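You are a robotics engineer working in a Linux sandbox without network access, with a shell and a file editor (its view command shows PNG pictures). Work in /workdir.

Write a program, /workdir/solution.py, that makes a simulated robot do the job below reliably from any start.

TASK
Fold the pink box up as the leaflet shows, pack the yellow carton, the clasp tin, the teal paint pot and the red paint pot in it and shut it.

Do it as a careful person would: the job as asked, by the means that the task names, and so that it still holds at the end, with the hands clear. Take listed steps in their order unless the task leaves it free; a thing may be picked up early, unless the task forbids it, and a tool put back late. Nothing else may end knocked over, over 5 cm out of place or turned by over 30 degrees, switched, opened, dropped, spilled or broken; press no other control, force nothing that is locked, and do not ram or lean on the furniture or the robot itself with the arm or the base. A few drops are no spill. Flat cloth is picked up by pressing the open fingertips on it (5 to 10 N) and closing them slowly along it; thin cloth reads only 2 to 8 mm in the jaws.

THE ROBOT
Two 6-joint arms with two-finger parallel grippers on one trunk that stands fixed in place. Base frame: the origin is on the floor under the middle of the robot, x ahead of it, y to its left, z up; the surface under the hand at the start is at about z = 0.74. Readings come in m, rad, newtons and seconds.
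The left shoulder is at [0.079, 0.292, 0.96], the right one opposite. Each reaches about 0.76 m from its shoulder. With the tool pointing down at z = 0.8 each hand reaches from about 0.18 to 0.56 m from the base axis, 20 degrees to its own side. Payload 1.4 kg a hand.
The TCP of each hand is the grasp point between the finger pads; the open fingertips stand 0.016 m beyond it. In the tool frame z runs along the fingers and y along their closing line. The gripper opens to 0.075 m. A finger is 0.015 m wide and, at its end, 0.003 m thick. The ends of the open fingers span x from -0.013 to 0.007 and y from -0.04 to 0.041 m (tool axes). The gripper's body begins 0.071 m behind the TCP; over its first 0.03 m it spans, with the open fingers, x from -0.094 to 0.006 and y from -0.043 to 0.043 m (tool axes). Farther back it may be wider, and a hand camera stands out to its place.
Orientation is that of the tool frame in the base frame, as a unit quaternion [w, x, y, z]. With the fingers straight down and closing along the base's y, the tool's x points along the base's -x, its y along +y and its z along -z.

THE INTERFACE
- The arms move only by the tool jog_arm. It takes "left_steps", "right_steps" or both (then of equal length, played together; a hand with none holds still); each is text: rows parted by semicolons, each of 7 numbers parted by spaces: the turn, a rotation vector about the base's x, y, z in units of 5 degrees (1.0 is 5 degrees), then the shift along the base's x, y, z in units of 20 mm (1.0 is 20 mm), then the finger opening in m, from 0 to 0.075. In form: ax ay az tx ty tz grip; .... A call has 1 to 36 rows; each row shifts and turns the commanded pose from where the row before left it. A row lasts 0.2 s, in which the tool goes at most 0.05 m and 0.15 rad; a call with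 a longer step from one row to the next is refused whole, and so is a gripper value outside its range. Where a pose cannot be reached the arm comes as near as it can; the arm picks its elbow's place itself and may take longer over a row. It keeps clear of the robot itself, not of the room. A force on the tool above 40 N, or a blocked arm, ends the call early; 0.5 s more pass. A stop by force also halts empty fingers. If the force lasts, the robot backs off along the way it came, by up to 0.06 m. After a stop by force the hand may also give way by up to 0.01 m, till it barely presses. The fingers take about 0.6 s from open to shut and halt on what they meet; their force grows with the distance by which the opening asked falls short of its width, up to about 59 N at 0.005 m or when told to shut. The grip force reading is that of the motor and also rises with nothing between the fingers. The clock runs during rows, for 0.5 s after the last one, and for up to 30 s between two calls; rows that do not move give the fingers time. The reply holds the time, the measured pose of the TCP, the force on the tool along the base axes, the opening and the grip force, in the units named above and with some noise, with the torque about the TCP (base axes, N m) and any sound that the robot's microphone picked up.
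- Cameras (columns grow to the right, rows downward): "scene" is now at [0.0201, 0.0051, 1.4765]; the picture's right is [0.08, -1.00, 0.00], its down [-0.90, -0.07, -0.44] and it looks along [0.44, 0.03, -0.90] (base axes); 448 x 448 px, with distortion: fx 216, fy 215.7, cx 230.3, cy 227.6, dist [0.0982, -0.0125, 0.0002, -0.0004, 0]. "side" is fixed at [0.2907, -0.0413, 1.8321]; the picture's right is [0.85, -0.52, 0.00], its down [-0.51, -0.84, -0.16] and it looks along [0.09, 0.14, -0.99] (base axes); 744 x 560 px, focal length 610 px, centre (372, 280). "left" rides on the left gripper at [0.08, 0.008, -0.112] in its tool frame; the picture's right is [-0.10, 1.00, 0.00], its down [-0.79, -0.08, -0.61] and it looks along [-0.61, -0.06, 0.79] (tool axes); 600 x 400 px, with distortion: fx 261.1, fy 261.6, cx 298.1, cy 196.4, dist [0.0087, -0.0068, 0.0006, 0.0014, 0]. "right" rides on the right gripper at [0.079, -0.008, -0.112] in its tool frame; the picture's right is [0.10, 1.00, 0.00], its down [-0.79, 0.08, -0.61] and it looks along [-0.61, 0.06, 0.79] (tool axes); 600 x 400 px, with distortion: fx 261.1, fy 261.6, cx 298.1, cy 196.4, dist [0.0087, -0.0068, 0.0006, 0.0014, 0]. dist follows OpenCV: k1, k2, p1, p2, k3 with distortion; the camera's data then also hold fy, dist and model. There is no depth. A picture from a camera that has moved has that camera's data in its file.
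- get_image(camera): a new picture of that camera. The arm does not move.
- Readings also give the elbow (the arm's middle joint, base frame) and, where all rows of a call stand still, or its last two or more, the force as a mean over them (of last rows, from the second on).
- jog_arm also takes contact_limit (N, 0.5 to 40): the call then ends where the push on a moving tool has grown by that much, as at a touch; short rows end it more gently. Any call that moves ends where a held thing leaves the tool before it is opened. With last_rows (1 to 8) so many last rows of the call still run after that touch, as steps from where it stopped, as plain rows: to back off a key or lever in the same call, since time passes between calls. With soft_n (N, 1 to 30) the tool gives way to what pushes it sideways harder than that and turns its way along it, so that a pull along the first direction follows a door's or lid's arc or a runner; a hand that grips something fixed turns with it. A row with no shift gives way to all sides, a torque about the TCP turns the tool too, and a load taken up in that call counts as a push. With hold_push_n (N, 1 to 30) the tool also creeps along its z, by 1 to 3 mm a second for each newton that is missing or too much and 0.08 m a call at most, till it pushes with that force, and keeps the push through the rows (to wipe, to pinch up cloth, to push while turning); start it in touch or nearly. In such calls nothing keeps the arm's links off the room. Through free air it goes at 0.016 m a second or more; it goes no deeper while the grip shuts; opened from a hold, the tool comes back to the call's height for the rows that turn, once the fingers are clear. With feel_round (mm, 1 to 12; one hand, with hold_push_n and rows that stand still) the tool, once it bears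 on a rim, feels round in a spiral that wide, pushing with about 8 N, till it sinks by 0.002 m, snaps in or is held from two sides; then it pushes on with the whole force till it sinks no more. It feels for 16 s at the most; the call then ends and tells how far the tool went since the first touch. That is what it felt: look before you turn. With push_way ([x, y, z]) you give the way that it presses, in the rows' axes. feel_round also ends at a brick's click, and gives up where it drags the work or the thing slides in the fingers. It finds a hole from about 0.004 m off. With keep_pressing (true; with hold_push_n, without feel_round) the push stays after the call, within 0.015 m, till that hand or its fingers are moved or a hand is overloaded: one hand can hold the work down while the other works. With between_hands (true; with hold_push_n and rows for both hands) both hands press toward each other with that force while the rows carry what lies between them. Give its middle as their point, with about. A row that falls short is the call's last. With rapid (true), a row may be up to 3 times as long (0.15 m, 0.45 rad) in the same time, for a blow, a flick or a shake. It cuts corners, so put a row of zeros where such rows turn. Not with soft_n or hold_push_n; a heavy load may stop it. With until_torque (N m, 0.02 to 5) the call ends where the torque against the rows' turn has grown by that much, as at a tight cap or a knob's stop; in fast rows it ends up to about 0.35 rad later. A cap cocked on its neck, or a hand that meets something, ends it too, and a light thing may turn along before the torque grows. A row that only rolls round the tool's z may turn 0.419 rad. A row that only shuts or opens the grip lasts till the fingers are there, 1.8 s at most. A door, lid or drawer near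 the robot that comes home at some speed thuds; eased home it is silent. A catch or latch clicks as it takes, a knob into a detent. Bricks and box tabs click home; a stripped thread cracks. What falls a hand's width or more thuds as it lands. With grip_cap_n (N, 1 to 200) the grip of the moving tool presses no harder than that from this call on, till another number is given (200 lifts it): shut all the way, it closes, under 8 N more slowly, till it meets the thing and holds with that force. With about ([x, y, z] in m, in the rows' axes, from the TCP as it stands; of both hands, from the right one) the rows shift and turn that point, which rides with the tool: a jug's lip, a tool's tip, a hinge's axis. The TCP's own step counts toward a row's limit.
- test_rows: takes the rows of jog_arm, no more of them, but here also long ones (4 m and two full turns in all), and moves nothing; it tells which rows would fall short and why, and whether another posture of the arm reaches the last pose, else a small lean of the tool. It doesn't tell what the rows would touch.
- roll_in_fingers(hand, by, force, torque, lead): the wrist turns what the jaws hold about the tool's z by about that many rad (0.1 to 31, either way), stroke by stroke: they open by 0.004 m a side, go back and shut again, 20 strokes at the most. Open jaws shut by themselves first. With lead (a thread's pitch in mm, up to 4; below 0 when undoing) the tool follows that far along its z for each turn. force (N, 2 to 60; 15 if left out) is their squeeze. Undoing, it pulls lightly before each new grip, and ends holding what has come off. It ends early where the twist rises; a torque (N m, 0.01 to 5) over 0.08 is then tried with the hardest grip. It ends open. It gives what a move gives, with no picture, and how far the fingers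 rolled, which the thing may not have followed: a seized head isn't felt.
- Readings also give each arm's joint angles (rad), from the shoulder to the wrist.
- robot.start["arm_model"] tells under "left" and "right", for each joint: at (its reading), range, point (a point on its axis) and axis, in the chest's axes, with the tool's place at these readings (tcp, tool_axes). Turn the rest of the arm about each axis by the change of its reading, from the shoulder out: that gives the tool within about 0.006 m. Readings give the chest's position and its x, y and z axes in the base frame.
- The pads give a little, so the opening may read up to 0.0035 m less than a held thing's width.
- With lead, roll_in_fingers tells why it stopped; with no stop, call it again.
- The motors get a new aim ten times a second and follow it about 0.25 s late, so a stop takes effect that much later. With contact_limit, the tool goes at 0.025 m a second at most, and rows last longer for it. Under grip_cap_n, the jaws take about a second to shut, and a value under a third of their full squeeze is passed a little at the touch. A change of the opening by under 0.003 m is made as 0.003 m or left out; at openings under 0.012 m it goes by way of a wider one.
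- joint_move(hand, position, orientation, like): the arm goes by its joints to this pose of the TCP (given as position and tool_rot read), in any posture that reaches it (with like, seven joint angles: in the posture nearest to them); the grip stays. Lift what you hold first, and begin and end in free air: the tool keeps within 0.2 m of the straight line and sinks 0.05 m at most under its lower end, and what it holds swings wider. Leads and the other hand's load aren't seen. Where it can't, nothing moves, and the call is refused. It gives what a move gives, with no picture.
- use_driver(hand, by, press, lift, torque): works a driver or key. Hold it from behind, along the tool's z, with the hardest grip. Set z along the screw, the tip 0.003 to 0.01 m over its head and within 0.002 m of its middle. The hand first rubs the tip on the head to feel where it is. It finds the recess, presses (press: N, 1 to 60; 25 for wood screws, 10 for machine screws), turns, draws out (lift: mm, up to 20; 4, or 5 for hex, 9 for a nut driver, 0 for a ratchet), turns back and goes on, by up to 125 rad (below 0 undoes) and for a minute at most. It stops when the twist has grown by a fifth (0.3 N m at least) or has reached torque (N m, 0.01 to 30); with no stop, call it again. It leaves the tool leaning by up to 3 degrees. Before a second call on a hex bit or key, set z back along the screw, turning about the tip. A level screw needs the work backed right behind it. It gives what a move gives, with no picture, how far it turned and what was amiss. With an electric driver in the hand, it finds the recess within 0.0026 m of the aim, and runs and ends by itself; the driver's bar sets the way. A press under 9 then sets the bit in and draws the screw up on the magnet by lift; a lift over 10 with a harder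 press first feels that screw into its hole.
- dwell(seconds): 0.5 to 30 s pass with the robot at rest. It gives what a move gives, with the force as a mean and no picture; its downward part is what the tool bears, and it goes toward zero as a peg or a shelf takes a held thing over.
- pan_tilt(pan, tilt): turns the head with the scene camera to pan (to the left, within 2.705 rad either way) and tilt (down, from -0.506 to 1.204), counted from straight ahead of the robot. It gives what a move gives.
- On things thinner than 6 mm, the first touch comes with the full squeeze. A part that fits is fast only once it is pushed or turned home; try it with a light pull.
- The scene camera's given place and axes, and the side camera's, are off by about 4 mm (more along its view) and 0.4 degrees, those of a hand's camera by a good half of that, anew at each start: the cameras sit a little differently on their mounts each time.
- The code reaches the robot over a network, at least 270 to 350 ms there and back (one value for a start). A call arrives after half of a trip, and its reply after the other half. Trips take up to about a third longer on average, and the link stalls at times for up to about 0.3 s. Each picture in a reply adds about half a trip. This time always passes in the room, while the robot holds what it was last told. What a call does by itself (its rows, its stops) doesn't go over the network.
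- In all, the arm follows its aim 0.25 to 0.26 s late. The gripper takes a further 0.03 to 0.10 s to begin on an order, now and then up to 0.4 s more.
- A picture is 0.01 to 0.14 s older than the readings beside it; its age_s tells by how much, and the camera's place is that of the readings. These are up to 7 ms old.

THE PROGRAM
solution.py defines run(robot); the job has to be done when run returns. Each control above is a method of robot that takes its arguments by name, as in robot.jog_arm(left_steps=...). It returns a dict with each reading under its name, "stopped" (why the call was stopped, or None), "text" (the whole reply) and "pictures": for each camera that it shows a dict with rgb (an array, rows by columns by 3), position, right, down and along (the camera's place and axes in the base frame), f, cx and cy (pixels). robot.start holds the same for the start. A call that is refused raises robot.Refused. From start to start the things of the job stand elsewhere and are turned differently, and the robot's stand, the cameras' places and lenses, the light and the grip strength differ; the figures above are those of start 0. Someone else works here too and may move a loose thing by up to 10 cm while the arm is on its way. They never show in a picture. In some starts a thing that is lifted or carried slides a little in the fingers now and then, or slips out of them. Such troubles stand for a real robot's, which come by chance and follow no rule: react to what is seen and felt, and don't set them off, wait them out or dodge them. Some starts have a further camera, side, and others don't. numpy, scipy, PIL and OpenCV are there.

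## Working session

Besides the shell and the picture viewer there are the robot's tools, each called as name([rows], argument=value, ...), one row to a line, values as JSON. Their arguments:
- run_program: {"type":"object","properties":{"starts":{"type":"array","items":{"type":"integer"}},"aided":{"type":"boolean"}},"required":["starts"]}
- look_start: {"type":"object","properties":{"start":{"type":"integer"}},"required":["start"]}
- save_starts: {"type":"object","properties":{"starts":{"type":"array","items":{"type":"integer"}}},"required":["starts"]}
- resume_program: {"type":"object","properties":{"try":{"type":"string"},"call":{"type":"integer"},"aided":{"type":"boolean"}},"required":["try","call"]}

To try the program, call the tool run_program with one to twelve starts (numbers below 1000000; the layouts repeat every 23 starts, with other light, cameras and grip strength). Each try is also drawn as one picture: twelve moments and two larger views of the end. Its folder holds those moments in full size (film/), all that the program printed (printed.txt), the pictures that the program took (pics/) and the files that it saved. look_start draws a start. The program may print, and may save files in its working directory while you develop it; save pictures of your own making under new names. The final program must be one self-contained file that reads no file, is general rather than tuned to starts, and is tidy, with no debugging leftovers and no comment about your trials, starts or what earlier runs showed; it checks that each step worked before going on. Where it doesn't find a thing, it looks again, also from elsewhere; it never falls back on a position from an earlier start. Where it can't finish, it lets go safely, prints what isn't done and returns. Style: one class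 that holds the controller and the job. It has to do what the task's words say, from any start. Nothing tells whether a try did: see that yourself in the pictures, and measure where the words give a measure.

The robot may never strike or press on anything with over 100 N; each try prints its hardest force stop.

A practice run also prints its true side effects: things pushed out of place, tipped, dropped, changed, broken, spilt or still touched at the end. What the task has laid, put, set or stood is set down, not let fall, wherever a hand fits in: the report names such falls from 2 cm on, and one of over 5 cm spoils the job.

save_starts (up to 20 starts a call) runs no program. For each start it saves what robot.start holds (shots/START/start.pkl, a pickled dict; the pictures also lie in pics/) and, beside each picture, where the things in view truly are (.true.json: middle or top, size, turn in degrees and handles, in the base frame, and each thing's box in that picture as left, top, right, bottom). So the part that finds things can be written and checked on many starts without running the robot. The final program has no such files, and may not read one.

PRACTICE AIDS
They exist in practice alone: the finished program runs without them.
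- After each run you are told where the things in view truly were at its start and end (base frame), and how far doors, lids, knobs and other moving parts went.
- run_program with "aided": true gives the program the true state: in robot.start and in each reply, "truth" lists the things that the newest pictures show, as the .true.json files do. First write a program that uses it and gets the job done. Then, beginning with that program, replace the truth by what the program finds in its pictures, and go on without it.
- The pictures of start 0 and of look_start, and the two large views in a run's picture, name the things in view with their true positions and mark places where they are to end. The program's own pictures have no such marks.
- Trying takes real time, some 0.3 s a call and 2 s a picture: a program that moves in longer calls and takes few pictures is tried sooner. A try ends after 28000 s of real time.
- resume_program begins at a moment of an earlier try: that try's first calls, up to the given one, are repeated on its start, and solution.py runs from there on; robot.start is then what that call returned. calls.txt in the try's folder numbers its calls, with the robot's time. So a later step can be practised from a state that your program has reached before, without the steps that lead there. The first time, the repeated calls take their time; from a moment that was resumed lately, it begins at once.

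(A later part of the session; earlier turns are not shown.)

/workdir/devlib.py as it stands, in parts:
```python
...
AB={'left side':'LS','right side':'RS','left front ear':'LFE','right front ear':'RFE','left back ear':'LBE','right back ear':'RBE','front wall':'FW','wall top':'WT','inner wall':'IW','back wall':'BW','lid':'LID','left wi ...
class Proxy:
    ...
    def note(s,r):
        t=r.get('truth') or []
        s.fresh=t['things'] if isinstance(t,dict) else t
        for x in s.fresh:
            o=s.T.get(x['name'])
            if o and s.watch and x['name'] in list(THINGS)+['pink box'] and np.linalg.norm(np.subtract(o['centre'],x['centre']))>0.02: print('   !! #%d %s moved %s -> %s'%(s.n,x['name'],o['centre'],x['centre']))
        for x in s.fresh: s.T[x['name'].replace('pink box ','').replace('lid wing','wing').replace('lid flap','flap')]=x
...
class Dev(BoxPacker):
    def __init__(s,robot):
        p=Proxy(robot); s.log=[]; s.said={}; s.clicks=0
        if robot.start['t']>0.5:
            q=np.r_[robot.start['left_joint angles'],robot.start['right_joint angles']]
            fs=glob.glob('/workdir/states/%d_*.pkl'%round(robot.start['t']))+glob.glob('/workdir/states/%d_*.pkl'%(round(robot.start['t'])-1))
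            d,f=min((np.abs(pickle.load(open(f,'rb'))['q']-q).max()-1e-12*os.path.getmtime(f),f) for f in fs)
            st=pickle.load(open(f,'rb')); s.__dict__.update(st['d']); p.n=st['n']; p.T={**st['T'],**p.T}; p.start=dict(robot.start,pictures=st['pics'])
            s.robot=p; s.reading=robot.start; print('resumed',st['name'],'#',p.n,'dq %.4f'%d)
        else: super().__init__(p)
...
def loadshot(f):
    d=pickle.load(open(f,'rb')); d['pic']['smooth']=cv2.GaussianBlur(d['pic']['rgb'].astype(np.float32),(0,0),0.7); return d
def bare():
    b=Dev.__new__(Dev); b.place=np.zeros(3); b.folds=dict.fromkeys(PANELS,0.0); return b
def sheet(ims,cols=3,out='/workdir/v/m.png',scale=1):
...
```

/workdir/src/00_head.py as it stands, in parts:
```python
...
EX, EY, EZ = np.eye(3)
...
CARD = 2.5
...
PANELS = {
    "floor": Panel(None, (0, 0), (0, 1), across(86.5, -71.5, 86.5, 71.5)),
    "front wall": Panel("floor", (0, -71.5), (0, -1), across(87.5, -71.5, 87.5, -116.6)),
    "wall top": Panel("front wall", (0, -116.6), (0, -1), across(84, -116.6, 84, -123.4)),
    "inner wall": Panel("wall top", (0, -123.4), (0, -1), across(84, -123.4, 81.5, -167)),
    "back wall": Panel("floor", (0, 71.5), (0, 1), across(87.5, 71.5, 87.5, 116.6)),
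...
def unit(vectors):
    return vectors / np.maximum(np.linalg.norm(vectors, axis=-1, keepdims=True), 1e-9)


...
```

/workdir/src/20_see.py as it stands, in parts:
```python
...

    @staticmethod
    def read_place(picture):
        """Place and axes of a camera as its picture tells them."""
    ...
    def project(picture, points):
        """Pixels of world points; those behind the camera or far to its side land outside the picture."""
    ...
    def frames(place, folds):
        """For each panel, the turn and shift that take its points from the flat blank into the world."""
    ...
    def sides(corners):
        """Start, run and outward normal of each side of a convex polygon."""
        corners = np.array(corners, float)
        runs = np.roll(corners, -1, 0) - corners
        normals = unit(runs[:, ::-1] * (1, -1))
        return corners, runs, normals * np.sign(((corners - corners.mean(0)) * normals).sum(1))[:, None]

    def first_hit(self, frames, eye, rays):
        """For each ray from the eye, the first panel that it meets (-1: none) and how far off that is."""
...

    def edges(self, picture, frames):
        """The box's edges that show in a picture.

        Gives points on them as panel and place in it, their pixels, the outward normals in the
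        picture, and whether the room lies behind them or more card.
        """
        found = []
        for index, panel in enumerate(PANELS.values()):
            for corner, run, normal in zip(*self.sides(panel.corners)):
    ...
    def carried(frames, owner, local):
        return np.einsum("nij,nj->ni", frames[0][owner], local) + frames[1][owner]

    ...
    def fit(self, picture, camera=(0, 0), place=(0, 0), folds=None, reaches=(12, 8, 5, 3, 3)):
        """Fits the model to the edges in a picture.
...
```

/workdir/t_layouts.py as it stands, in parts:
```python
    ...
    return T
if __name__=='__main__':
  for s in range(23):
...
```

View /workdir/v/m.png

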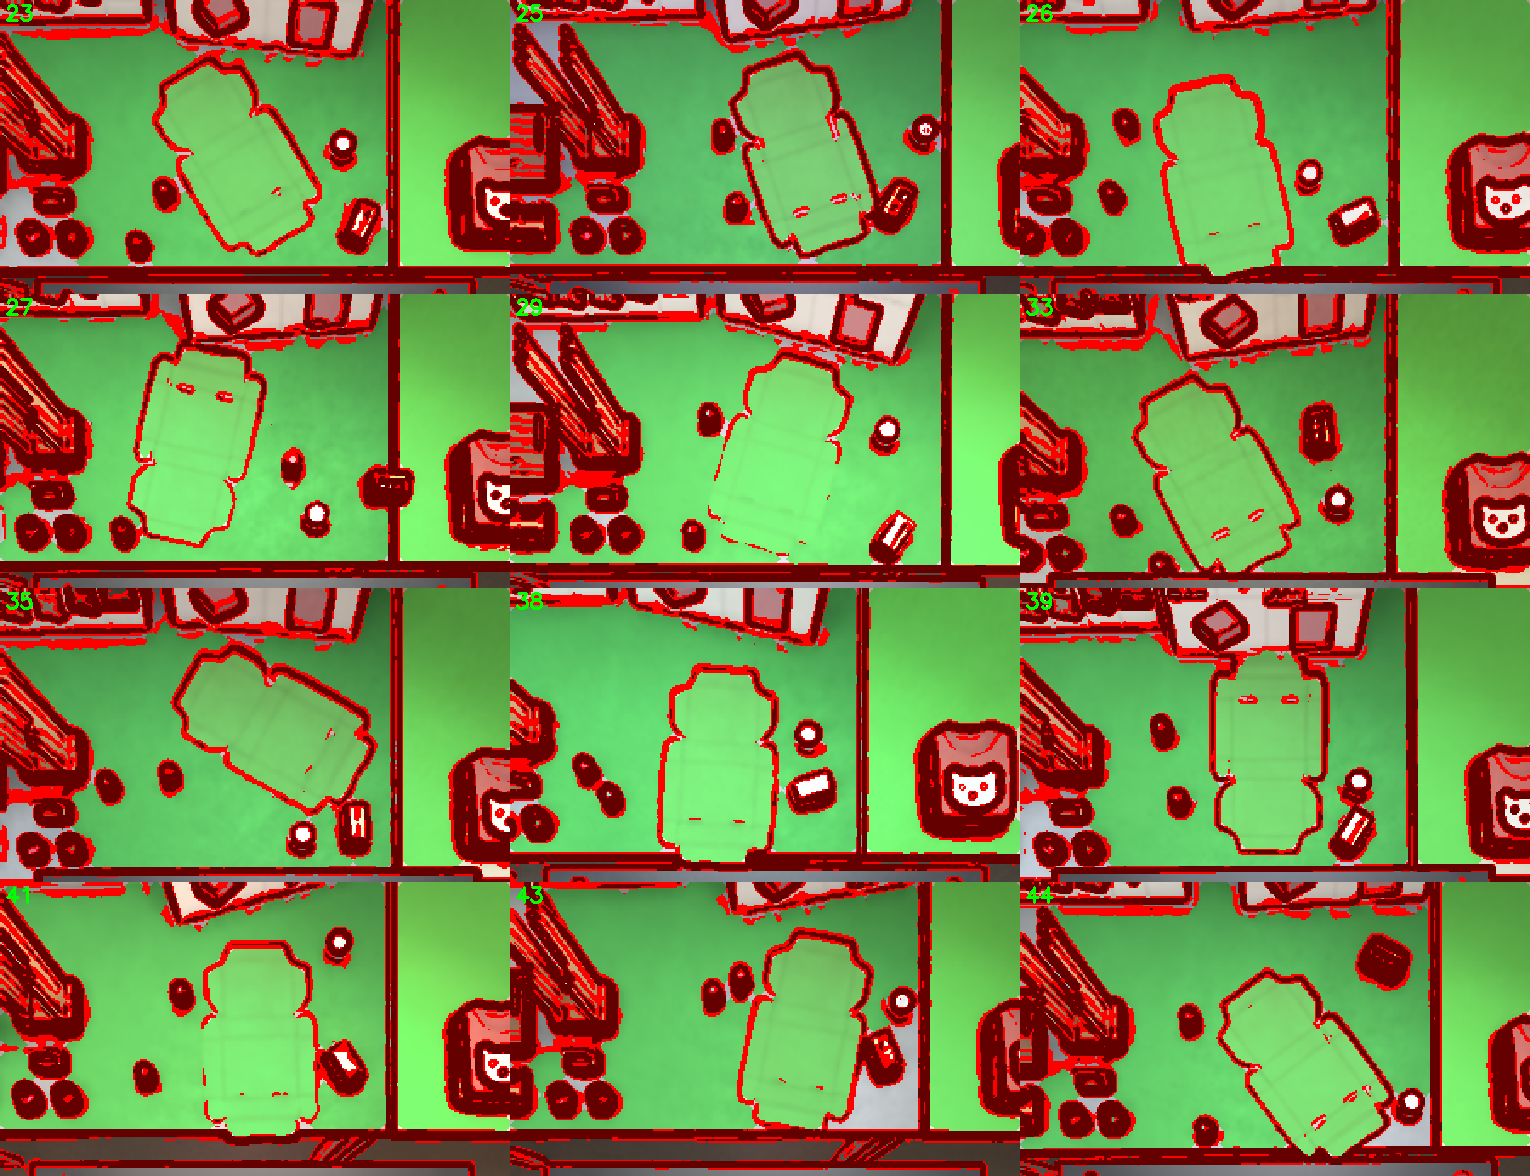

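```bash
cd /workdir && for r in 018 025 029 034 036 041 044 045; do echo "--- $r"; tail -n +4 runs/${r}_start1/solution.py; grep -a "look\|MARK" runs/${r}_start1/printed.txt | cut -c1-220; done; head -3 runs/017_start1/printed.txt | cut -c1-200;  grep -a -i "place\|true" runs/017_start1/printed.txt | cut -c1-200 | tail -4
```

```text
--- 018
    d=Dev(robot)
    relocate(d,'yellow carton','right',(300,-350)); relocate(d,'clasp tin','right',(460,-340)); d.park('right')
    relocate(d,'teal paint pot','left',(290,330)); relocate(d,'red paint pot','left',(440,350)); d.park('left')
    d.mark('items')
    d.slide((390,10,-90)); d.show('left','right'); d.park('left'); print(d.look('right',0,0),d.place,d.tr())
    d.mark('slid')
    d.prebend('left','left side',218.5); d.let_go(*SIDE); d.show()
    d.prebend('right','right side',218.5); d.let_go(*SIDE); d.show()
    d.park('left'); print(d.look('right',0,0,{'left side':10,'right side':10}),d.place,d.folds['left side'],d.folds['right side'],d.tr())
    d.mark('prebent')
== MARK items call 74 t146  | 461 35 1 y-91 t0
== MARK slid call 85 t166  | 413 16 1 y-92 t0
== MARK prebent call 117 t224  | 413 15 2 y-92 t0
--- 025
    d=Dev(robot)
    d.slide((385,10,-90)); d.park('left'); lk(d,'right',0,0,{})
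    d.prebend('left','left side',218.5); d.show()
    d.prebend('right','right side',218.5,True); d.show()
    d.park('left'); lk(d,'right',0,0,{'left side':10,'right side':10})
    d.mark('prebent')
    for h in SIDE:
        o=OTHER[h]; s=SIDE[h]
        d.press({o:(d.spot(30*s,0,CARD),d.stance(o,d.way(s,0),20))},20)
        d.bend(h,h+' side',45.5,11,151); d.let_go(*SIDE); d.show(); d.folds[h+' side']=82
    d.park('left'); lk(d,'right',0,0,{'left side':10,'right side':10})
    d.mark('sides')
look 140 [391.9  10.6 -90.4] {} T:  | 391 12 2 y-90 t0
look 136 [389.9  11.1 -90.5] {'LS': 24, 'RS': 14} T: LS=21 RS=13 | 390 12 1 y-91 t0
== MARK prebent call 112 t231 LS=21 RS=13 | 390 12 1 y-91 t0
look 98 [390.5  12.7 -90. ] {'LS': 83, 'RS': 85} T: LS=79 RS=81 LFE=-5 RFE=-10 LBE=-5 RBE=-10 | 391 14 1 y-90 t0
== MARK sides call 142 t287 LS=79 RS=81 LFE=-5 RFE=-10 LBE=-5 RBE=-10 | 391 14 1 y-90 t0
--- 029
    d=Dev(robot)
    for h in ('right','left'):
        o=OTHER[h]; s=SIDE[h]
        d.travel({h:d.tip_at(d.spot(-s*150,-100,90),d.stance(h,EY),60)})
        d.press({o:(d.spot(35*s,0,CARD),d.stance(o,d.way(s,0),15))},15)
        d.fold_ear(h,-1)
        d.fold_ear(h,1)
        d.let_go(o,rise=90); d.show()
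    d.park('left'); lk(d,'right',0,0,{'left side':10,'right side':10})
    d.mark('ears')
look 95 [390.3  11.9 -89.9] {'LS': 80, 'RS': 82} T: LS=76 RS=77 LFE=80 RFE=78 LBE=80 RBE=83 | 390 14 1 y-90 t0
== MARK ears call 202 t382 LS=76 RS=77 LFE=80 RFE=78 LBE=80 RBE=83 | 390 14 1 y-90 t0
--- 034
    d=Dev(robot)
    d.park('right'); d.grasp_side('left'); d.carry('left',(405,10,-45)); d.mark('held')
    d.fold_front('right')
    d.go('left',d.shifted('left',0*EZ,grip=40),grip_cap_n=200)
    d.let_go(*SIDE,rise=80); d.show()
    d.folds.update({k:90 for k in PANELS if 'ear' in k or 'side' in k or k in('front wall','wall top','inner wall')})
    d.park('left'); lk(d,'right',0,0,{'left side':10,'right side':10})
    d.mark('front')
== MARK held call 208 t398 LS=89 RS=77 LFE=80 RFE=78 LBE=80 RBE=83 | 409 11 3 y-45 t1
look 8 [402.4  11.5 -44.4] {'LS': 90, 'RS': 90} T: LS=89 RS=89 LFE=90 RFE=90 LBE=80 RBE=82 FW=88 WT=82 IW=84 BW=2 | 427 -50 91 y-179 t19
== MARK front call 234 t444 LS=89 RS=89 LFE=90 RFE=90 LBE=80 RBE=82 FW=88 WT=81 IW=85 BW=2 | 427 -50 92 y-179 t18
--- 036
    d=Dev(robot); h='right'; back=d.way(0,1)
    finger=d.fold_front(h); d.mark('rolled')
    def st(tag,*a):
        d.go(h,finger(*a),speed=40) or d.go(h,finger(*a),speed=40); d.show(h,tag=tag+' G%.0f'%d.reading[h+'_gripper_force'],finger=back)
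    st('A',-40,6,0,28,(3,-6)); st('A',-40,6,0,28,(3,0)); st('A',-48,6,0,18,(2,0)); st('A',-60,6,0,0,(2,0)); d.shoot(h); d.shoot('left')
    st('B',-60,8,8,0,(2,0)); st('B',-60,10,14,0,(2,0)); st('B',-60,8,6,0,(2,0));  st('B',-60,7,0,0,(2,0)); d.shoot(h)
    st('C',-60,14,0,0,(2,5)); st('C',-60,7,0,0,(2,-10))
== MARK rolled call 226 t427 LS=91 RS=90 LFE=90 RFE=90 LBE=80 RBE=82 FW=90 WT=98 IW=48 | 410 18 2 y-43 t0
--- 041
    d=Dev(robot); h='right'; d.clicks=0
    d.go(h,d.at_front(h,-43,6,0,28,(3,-3)),speed=40)
    d.latch(h); d.let_go(h,rise=90)
    d.folds.update({k:90 for k in PANELS if 'front ear' in k or 'side' in k or k in('front wall',)}); d.folds.update({'wall top':82,'inner wall':98,'left back ear':81,'right back ear':81})
    d.park('right'); d.mark('latched')
    d.tip_tray('left',48)
    d.carry('left',(335,10,-90)); d.release('left'); d.park('left')
    d.folds['back wall']=12
    lk(d,'right',0,40,{'back wall':8,'lid':3}); d.mark('hover')
== MARK latched call 236 t446 LS=91 RS=89 LBE=80 RBE=82 FW=90 WT=80 IW=99 | 409 18 1 y-44 t0
look 91 [330.2  11.3 -90. ] {'BW': 14, 'LID': 2} T:  | 334 11 1 y-90 t0
== MARK hover call 251 t471 LS=90 RS=89 LBE=80 RBE=82 FW=89 WT=80 IW=99 BW=15 | 334 11 1 y-90 t0
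--- 044
    d=Dev(robot); d.place=np.array([333.5,11,-90])
    for h in ('right','left'):
        d.fold_lid_part(h,h+' wing',180,(-12*SIDE[h],185)); d.park(OTHER[h]); lk(d,h,0,90,{h+' wing':10,'back wall':3})
    d.mark('wings')
    d.grasp_side('left'); d.carry('left',(375,55,-180)); d.release('left'); d.park('left'); lk(d,'right',0,120,{'back wall':3}); d.mark('turned')
    d.fold_lid_part('right','flap',180,(0,185)); d.mark('flap')
    h='right'; back=d.way(0,1)
    d.press({'left':(d.spot(0,-69.5,47.5),d.stance('left',-back,35,10))},10,{h:d.closing(h,0,0,175)})
    d.show('left',tag='held')
    d.go(h,d.closing(h,0,0,128),speed=80)
    for w,l,s,f,lean in [(22,3,126,.5,42),(36,7,124,1,42),(55,12,120,1,42),(80,18,112,1.5,42),(88,32,110,1.5,42),(86,48,110,1.5,40),(84,60,110,1.5,38),(81,74,110,1.5,35),(80,84,110,2,35),(83,88,110,2,35),(88,90,110,3,35),(90,90,110,8,35)]:
        d.go(h,d.closing(h,w,l,s,f,lean),speed=60); d.show(h,tag='%d %d'%(w,l))
        if d.true_pose(h)[0][2]-d.aim[h].tcp[2]>18: break
    d.let_go('left'); d.show(h,tag='left off')
    d.go(h,d.shifted(h,0*EZ),d.shifted(h,10*EZ),speed=30); d.show(h,tag='eased')
    d.go(h,d.shifted(h,20*EZ),speed=30); d.show(h,tag='eased')
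    d.go(h,d.shifted(h,60*EZ+40*back),speed=60); d.show(h,tag='off')
    d.mark('closed')
look 72 [332.9  11.4 -91. ] {'RW': 98, 'BW': 13} T:  | 336 13 1 y-91 t0
look 54 [332.    8.9 -90. ] {'LW': 91, 'BW': 10} T:  | 335 10 1 y-90 t0
== MARK wings call 284 t548 LS=90 RS=89 LBE=80 RBE=82 WT=80 IW=99 BW=13 LW=103 RW=98 | 335 10 1 y-90 t0
look 128 [ 370.6   50.  -180.1] {'BW': 10} T:  | 377 51 1 y-180 t0
== MARK turned call 299 t576 LS=90 RS=89 LBE=80 RBE=82 WT=80 BW=13 LW=103 RW=98 | 377 51 1 y-180 t0
== MARK flap call 311 t599 LS=90 RS=89 LBE=80 RBE=82 WT=80 BW=13 LW=103 RW=98 FL=98 | 376 53 1 y-180 t0
== MARK closed call 334 t635 RS=90 RFE=90 FW=89 WT=80 IW=99 BW=69 LID=59 LW=103 RW=98 FL=99 | 376 68 1 y178 t0
--- 045
    d=Dev(robot); d.place=np.array([376,51,-180])
    d.fold_lid_part('right','flap',105,(0,185)); d.mark('flap')
    h='right'; back=d.way(0,1)
    d.shut(h)
    d.go(h,d.shifted(h,0*EZ),d.shifted(h,10*EZ),speed=30); d.show(h,tag='eased')
    d.go(h,d.shifted(h,20*EZ),speed=30); d.show(h,tag='eased')
    d.park('left','right'); d.mark('closed'); d.robot.dwell(seconds=20); lk(d,'right',0,0,{}); d.mark('later')
== MARK flap call 308 t594 LS=90 RS=89 LBE=80 RBE=82 WT=80 BW=13 LW=103 RW=98 FL=50 | 377 51 1 y180 t0
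== MARK closed call 332 t638 RS=89 RBE=83 FW=89 WT=80 IW=99 BW=33 LID=9 LW=103 RW=98 FL=50 | 402 295 1 y173 t0
look 64 [ 378.    59.2 -187.1] {} T:  | 402 295 1 y173 t0
== MARK later call 336 t664 LS=89 RS=89 LBE=83 RBE=83 WT=80 BW=33 LID=9 LW=103 RW=98 FL=50 | 402 295 1 y173 t0
(np.float64(0.9018193499335414), 276) [459.7  32.1 -91.7]
[276, 178, 205, 159, 178, 138, 178, 232, 213, 187, 162, 168, 167, 128, 262, 209, 196] [459.8  33.4 -91.4] [0.461, 0.035, 0.741] -91.0
left [ 0.1 -0.1  0.8 -2.6  0.5  0.8] [-7.7 -0.3  0.9  2.5 -0.6 -4.9] [-0.  0.  0.]
```

```bash
cd /workdir && ls runs/04[1-5]_start1/shot_* && cat > t_bias.py <<'EOF'
from devlib import *
def tfolds(T): return {k:(T[k]['now'] if k in T and 'now' in T[k] else 0.0) for k in PANELS}
def tpl(T): t=T['pink box']; return np.array([t['centre'][0]*1e3,t['centre'][1]*1e3,t['yaw']])
def drawbig(b,pic,place,folds,z=2.5,box=None):
    im=cv2.resize(pic['rgb'],None,fx=z,fy=z,interpolation=cv2.INTER_CUBIC); _,_,px,_,lone=b.edges(pic,b.frames(place,folds))
    for u,l in zip(px,lone): cv2.circle(im,tuple(int(round((v+.5)*z-.5)) for v in u),2,(0,200,0) if l else (0,0,255),-1)
    return im
if __name__=='__main__':
    b=bare(); d=loadshot(sys.argv[1]); print(tpl(d['T']),{AB[k]:v for k,v in tfolds(d['T']).items() if k in AB},d['pic']['eye'])
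    Image.fromarray(drawbig(b,d['pic'],tpl(d['T']),tfolds(d['T']))).save('v/m.png')
EOF
python t_bias.py runs/044_start1/shot_298.pkl
```

```text
runs/041_start1/shot_250.pkl
runs/042_start1/shot_267.pkl
runs/042_start1/shot_283.pkl
runs/042_start1/shot_299.pkl
runs/044_start1/shot_266.pkl
runs/044_start1/shot_283.pkl
runs/044_start1/shot_298.pkl
runs/045_start1/shot_335.pkl
[ 377.   51. -180.] {'FW': 89.4, 'WT': 79.8, 'IW': 99.1, 'BW': 12.9, 'LID': -0.6, 'FL': 0.4, 'LS': 90.5, 'RS': 88.6, 'LFE': 89.6, 'RFE': 89.6, 'LBE': 80.3, 'RBE': 82.2, 'LW': 103.3, 'RW': 97.9} [298.9 -72.3 263.6]
```

View /workdir/v/m.png

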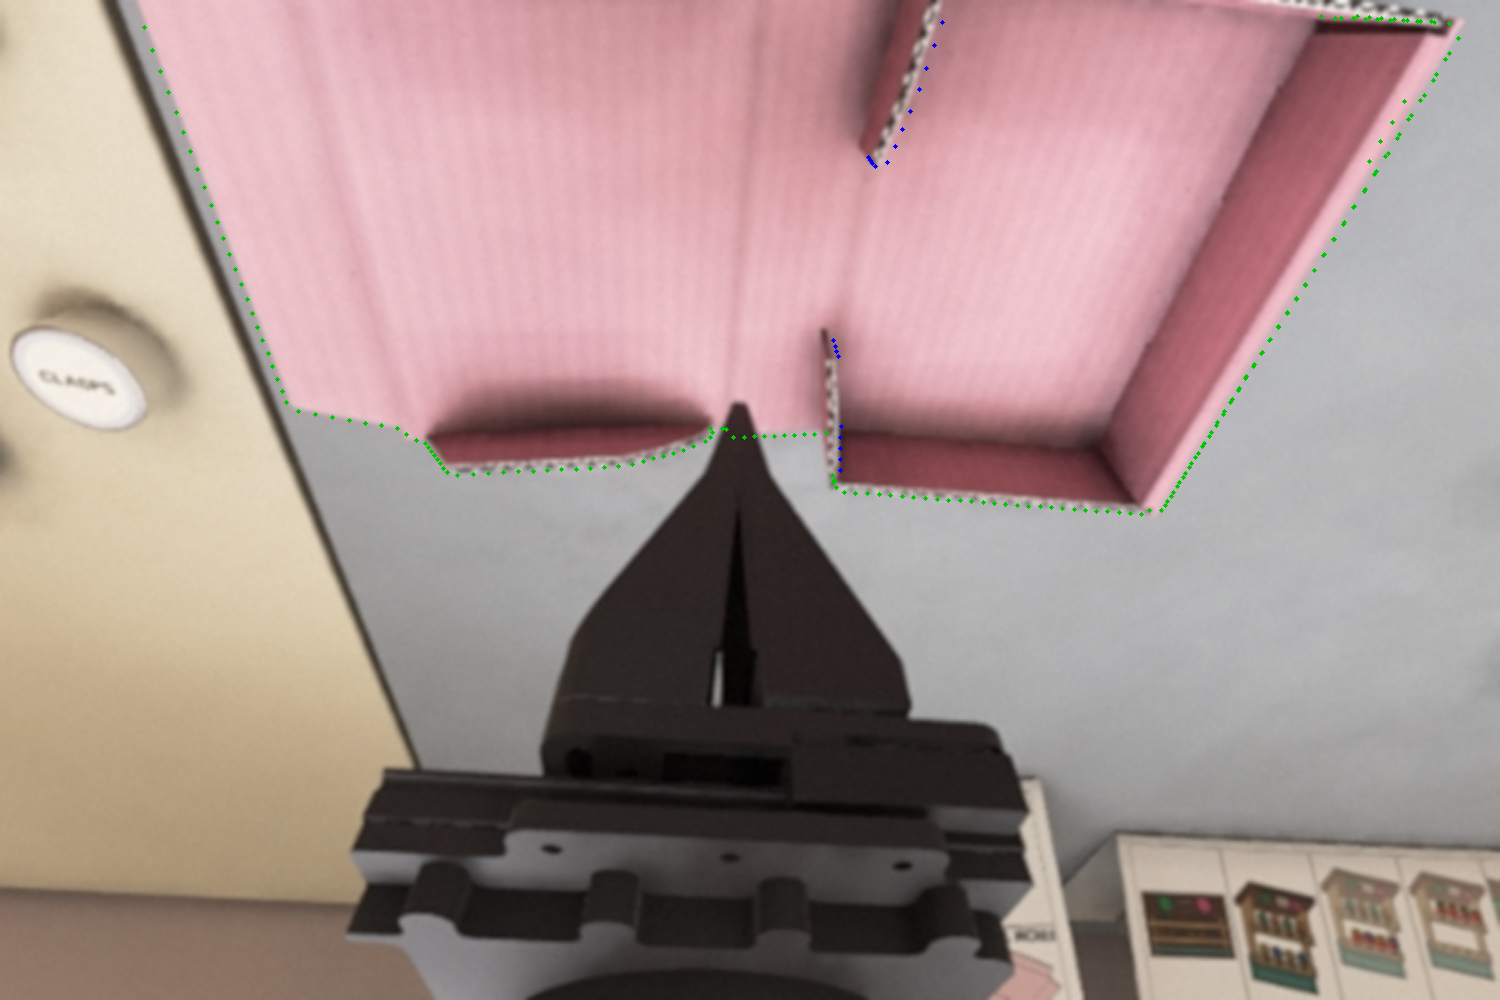

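```bash
cd /workdir && cp src/20_see.py old/20_see_v1.py && python - <<'EOF'
p='src/20_see.py'; s=open(p).read()
a=s.index('    def edges(self'); b=s.index('    @staticmethod\n    def carried')
s=s[:a]+'''    def borders(self):
        """Points round the panels: their panel, place, run and way out in it, and whether the card is cut there."""
        found = []
        for index, panel in enumerate(PANELS.values()):
            for corner, run, normal in zip(*self.sides(panel.corners)):
                length = np.linalg.norm(run)
                found += [(index, *(corner + run * at / length), 0, *run / length, 0, *normal, 0)
                          for at in np.linspace(3, length - 3, int(length / 5)) if length > 12]
        owner, local, runs, outs = np.split(np.array(found), (1, 4, 7), axis=1)
        blank = self.frames(np.zeros(3), dict.fromkeys(PANELS, 0))
        cut = self.first_hit(blank, 1e6 * EZ, unit(local + 0.5 * outs - 1e6 * EZ))[0] < 0
        return owner[:, 0].astype(int), local, runs, outs, cut

    def edges(self, picture, frames):
        """The box's edges that show in a picture.

        Gives points on them as panel and place in it, their pixels, the normals in the picture, and
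        whether the pink ends there, at the room or at a white cut face, or only changes its shade.
        """
        owner, local, runs, outs, cut = (np.repeat(part, 2, axis=0) for part in self.rims)
        local[:, 2] = np.resize((CARD / 2, -CARD / 2), len(local))
        faces, runs, outs = (np.einsum("nij,nj->ni", frames[0][owner], part) for part in (unit(local * EZ), runs, outs))
        points = self.carried(frames, owner, local)
        rays = points - picture["eye"]
        depth = np.linalg.norm(rays, axis=1)
        white = cut & ((rays * outs).sum(1) < -0.25 * depth)
        beyond = unit(np.cross(runs, rays))
        beyond *= np.sign((beyond * np.where(white[:, None], -faces, outs)).sum(1))[:, None]
        within, front = self.first_hit(frames, picture["eye"], unit(rays - 2 * beyond))
        behind, far = self.first_hit(frames, picture["eye"], unit(rays + 3.5 * beyond))
        bent = np.abs((frames[0][behind][:, :, 2] * faces).sum(1)) < 0.8
        outline = (((beyond * faces).sum(1) > 0) & ((beyond * outs).sum(1) > 0.12)
                   & ((behind < 0) | (far > depth + 14) & (behind != owner) & (bent | (points[:, 2] > 9))))
        pixels = self.project(picture, points)
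        keep = ((within >= 0) & (front > depth - 6) & (far > depth - 6)
                & np.where(white, (behind < 0) | (points[:, 2] > 9), outline)
                & (pixels > 6).all(1) & (pixels < np.array(picture["rgb"].shape[1::-1]) - 7).all(1))
        along = unit(self.project(picture, points + runs) - pixels)
        normals = along[:, ::-1] * (1, -1)
        normals *= np.sign(((self.project(picture, points + beyond) - pixels) * normals).sum(1))[:, None]
        return owner[keep], local[keep], pixels[keep], normals[keep], (white | (behind < 0))[keep]

'''+s[b:]
open(p,'w').write(s)
p='src/00_head.py'; s=open(p).read()
s=s.replace("        self.things = {}\n","        self.rims = self.borders()\n        self.things = {}\n")
open(p,'w').write(s)
p='devlib.py'; s=open(p).read()
s=s.replace("b.folds=dict.fromkeys(PANELS,0.0); return b","b.folds=dict.fromkeys(PANELS,0.0); b.rims=b.borders(); b.things={}; return b")
s=s.replace("s.robot=p; s.reading=robot.start;","s.robot=p; s.reading=robot.start; s.rims=s.borders();")
open(p,'w').write(s)
EOF
cat > t_bias2.py <<'EOF'
from t_bias import *
b=bare(); rng=np.random.default_rng(0)
for f in sorted(glob.glob('runs/025*/shot_*')+glob.glob('runs/029*/shot_*')+glob.glob('runs/04[1-4]*/shot_*')):
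    d=loadshot(f); t=tpl(d['T']); o=f[5:]
    for k in range(3):
        b.folds=tfolds(d['T']); b.place=t+rng.normal(0,1,3)*(5,5,2)
        _,pl,fo,inf,ag=b.fit(d['pic'],place=(8,3),reaches=(20,12,8,5,3,3)); o+=' %s %d'%(pl-t,ag)
    print(o)
EOF
python t_bias2.py; python t_bias.py runs/044_start1/shot_266.pkl
```

```text
025_start1/shot_091.pkl [ 0.5 -1.5 -0.4] 140 [ 0.5 -1.5 -0.4] 143 [ 0.5 -1.5 -0.4] 144
025_start1/shot_111.pkl [-0.3 -0.9  0.5] 137 [-0.4 -0.9  0.5] 139 [-0.3 -0.9  0.5] 137
025_start1/shot_141.pkl [-1.7 -1.4  0.1] 129 [-1.6 -1.4  0.1] 126 [-1.7 -1.4  0.1] 129
029_start1/shot_201.pkl [ 0.3 -1.6 -0. ] 139 [ 0.2 -1.6 -0. ] 140 [ 0.3 -1.6 -0. ] 138
041_start1/shot_250.pkl [-2.8 -0.4  0.2] 113 [-2.8 -0.6  0.3] 108 [-2.8 -0.4  0.2] 109
042_start1/shot_267.pkl [-0.3 -1.9  0.6] 110 [-0.2 -1.9  0.6] 108 [-0.3 -2.   0.6] 107
042_start1/shot_283.pkl [-1.6 -1.6 -0.2] 116 [-1.6 -1.6 -0.2] 120 [-1.7 -1.7 -0.2] 118
042_start1/shot_299.pkl [-2.7  0.6  0.2] 187 [-2.7  0.6  0.2] 189 [-2.7  0.6  0.2] 187
044_start1/shot_266.pkl [-0.6 -2.7  0.6] 96 [-0.6 -2.6  0.6] 99 [-1.1 -1.3  0.2] 106
044_start1/shot_283.pkl [-0.  -1.5 -0.5] 115 [-0.2 -1.5 -0.4] 116 [ 0.  -1.4 -0.5] 119
044_start1/shot_298.pkl [-3.1 -1.4  0.2] 147 [-3.1 -1.4  0.2] 144 [-3.1 -1.4  0.2] 148
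[336.  13. -91.] {'FW': 89.4, 'WT': 79.8, 'IW': 99.1, 'BW': 13.9, 'LID': -0.5, 'FL': 0.3, 'LS': 89.6, 'RS': 88.7, 'LFE': 89.6, 'RFE': 89.6, 'LBE': 80.1, 'RBE': 82.3, 'LW': 1.4, 'RW': 97.9} [325.9   4.5 260.3]
```

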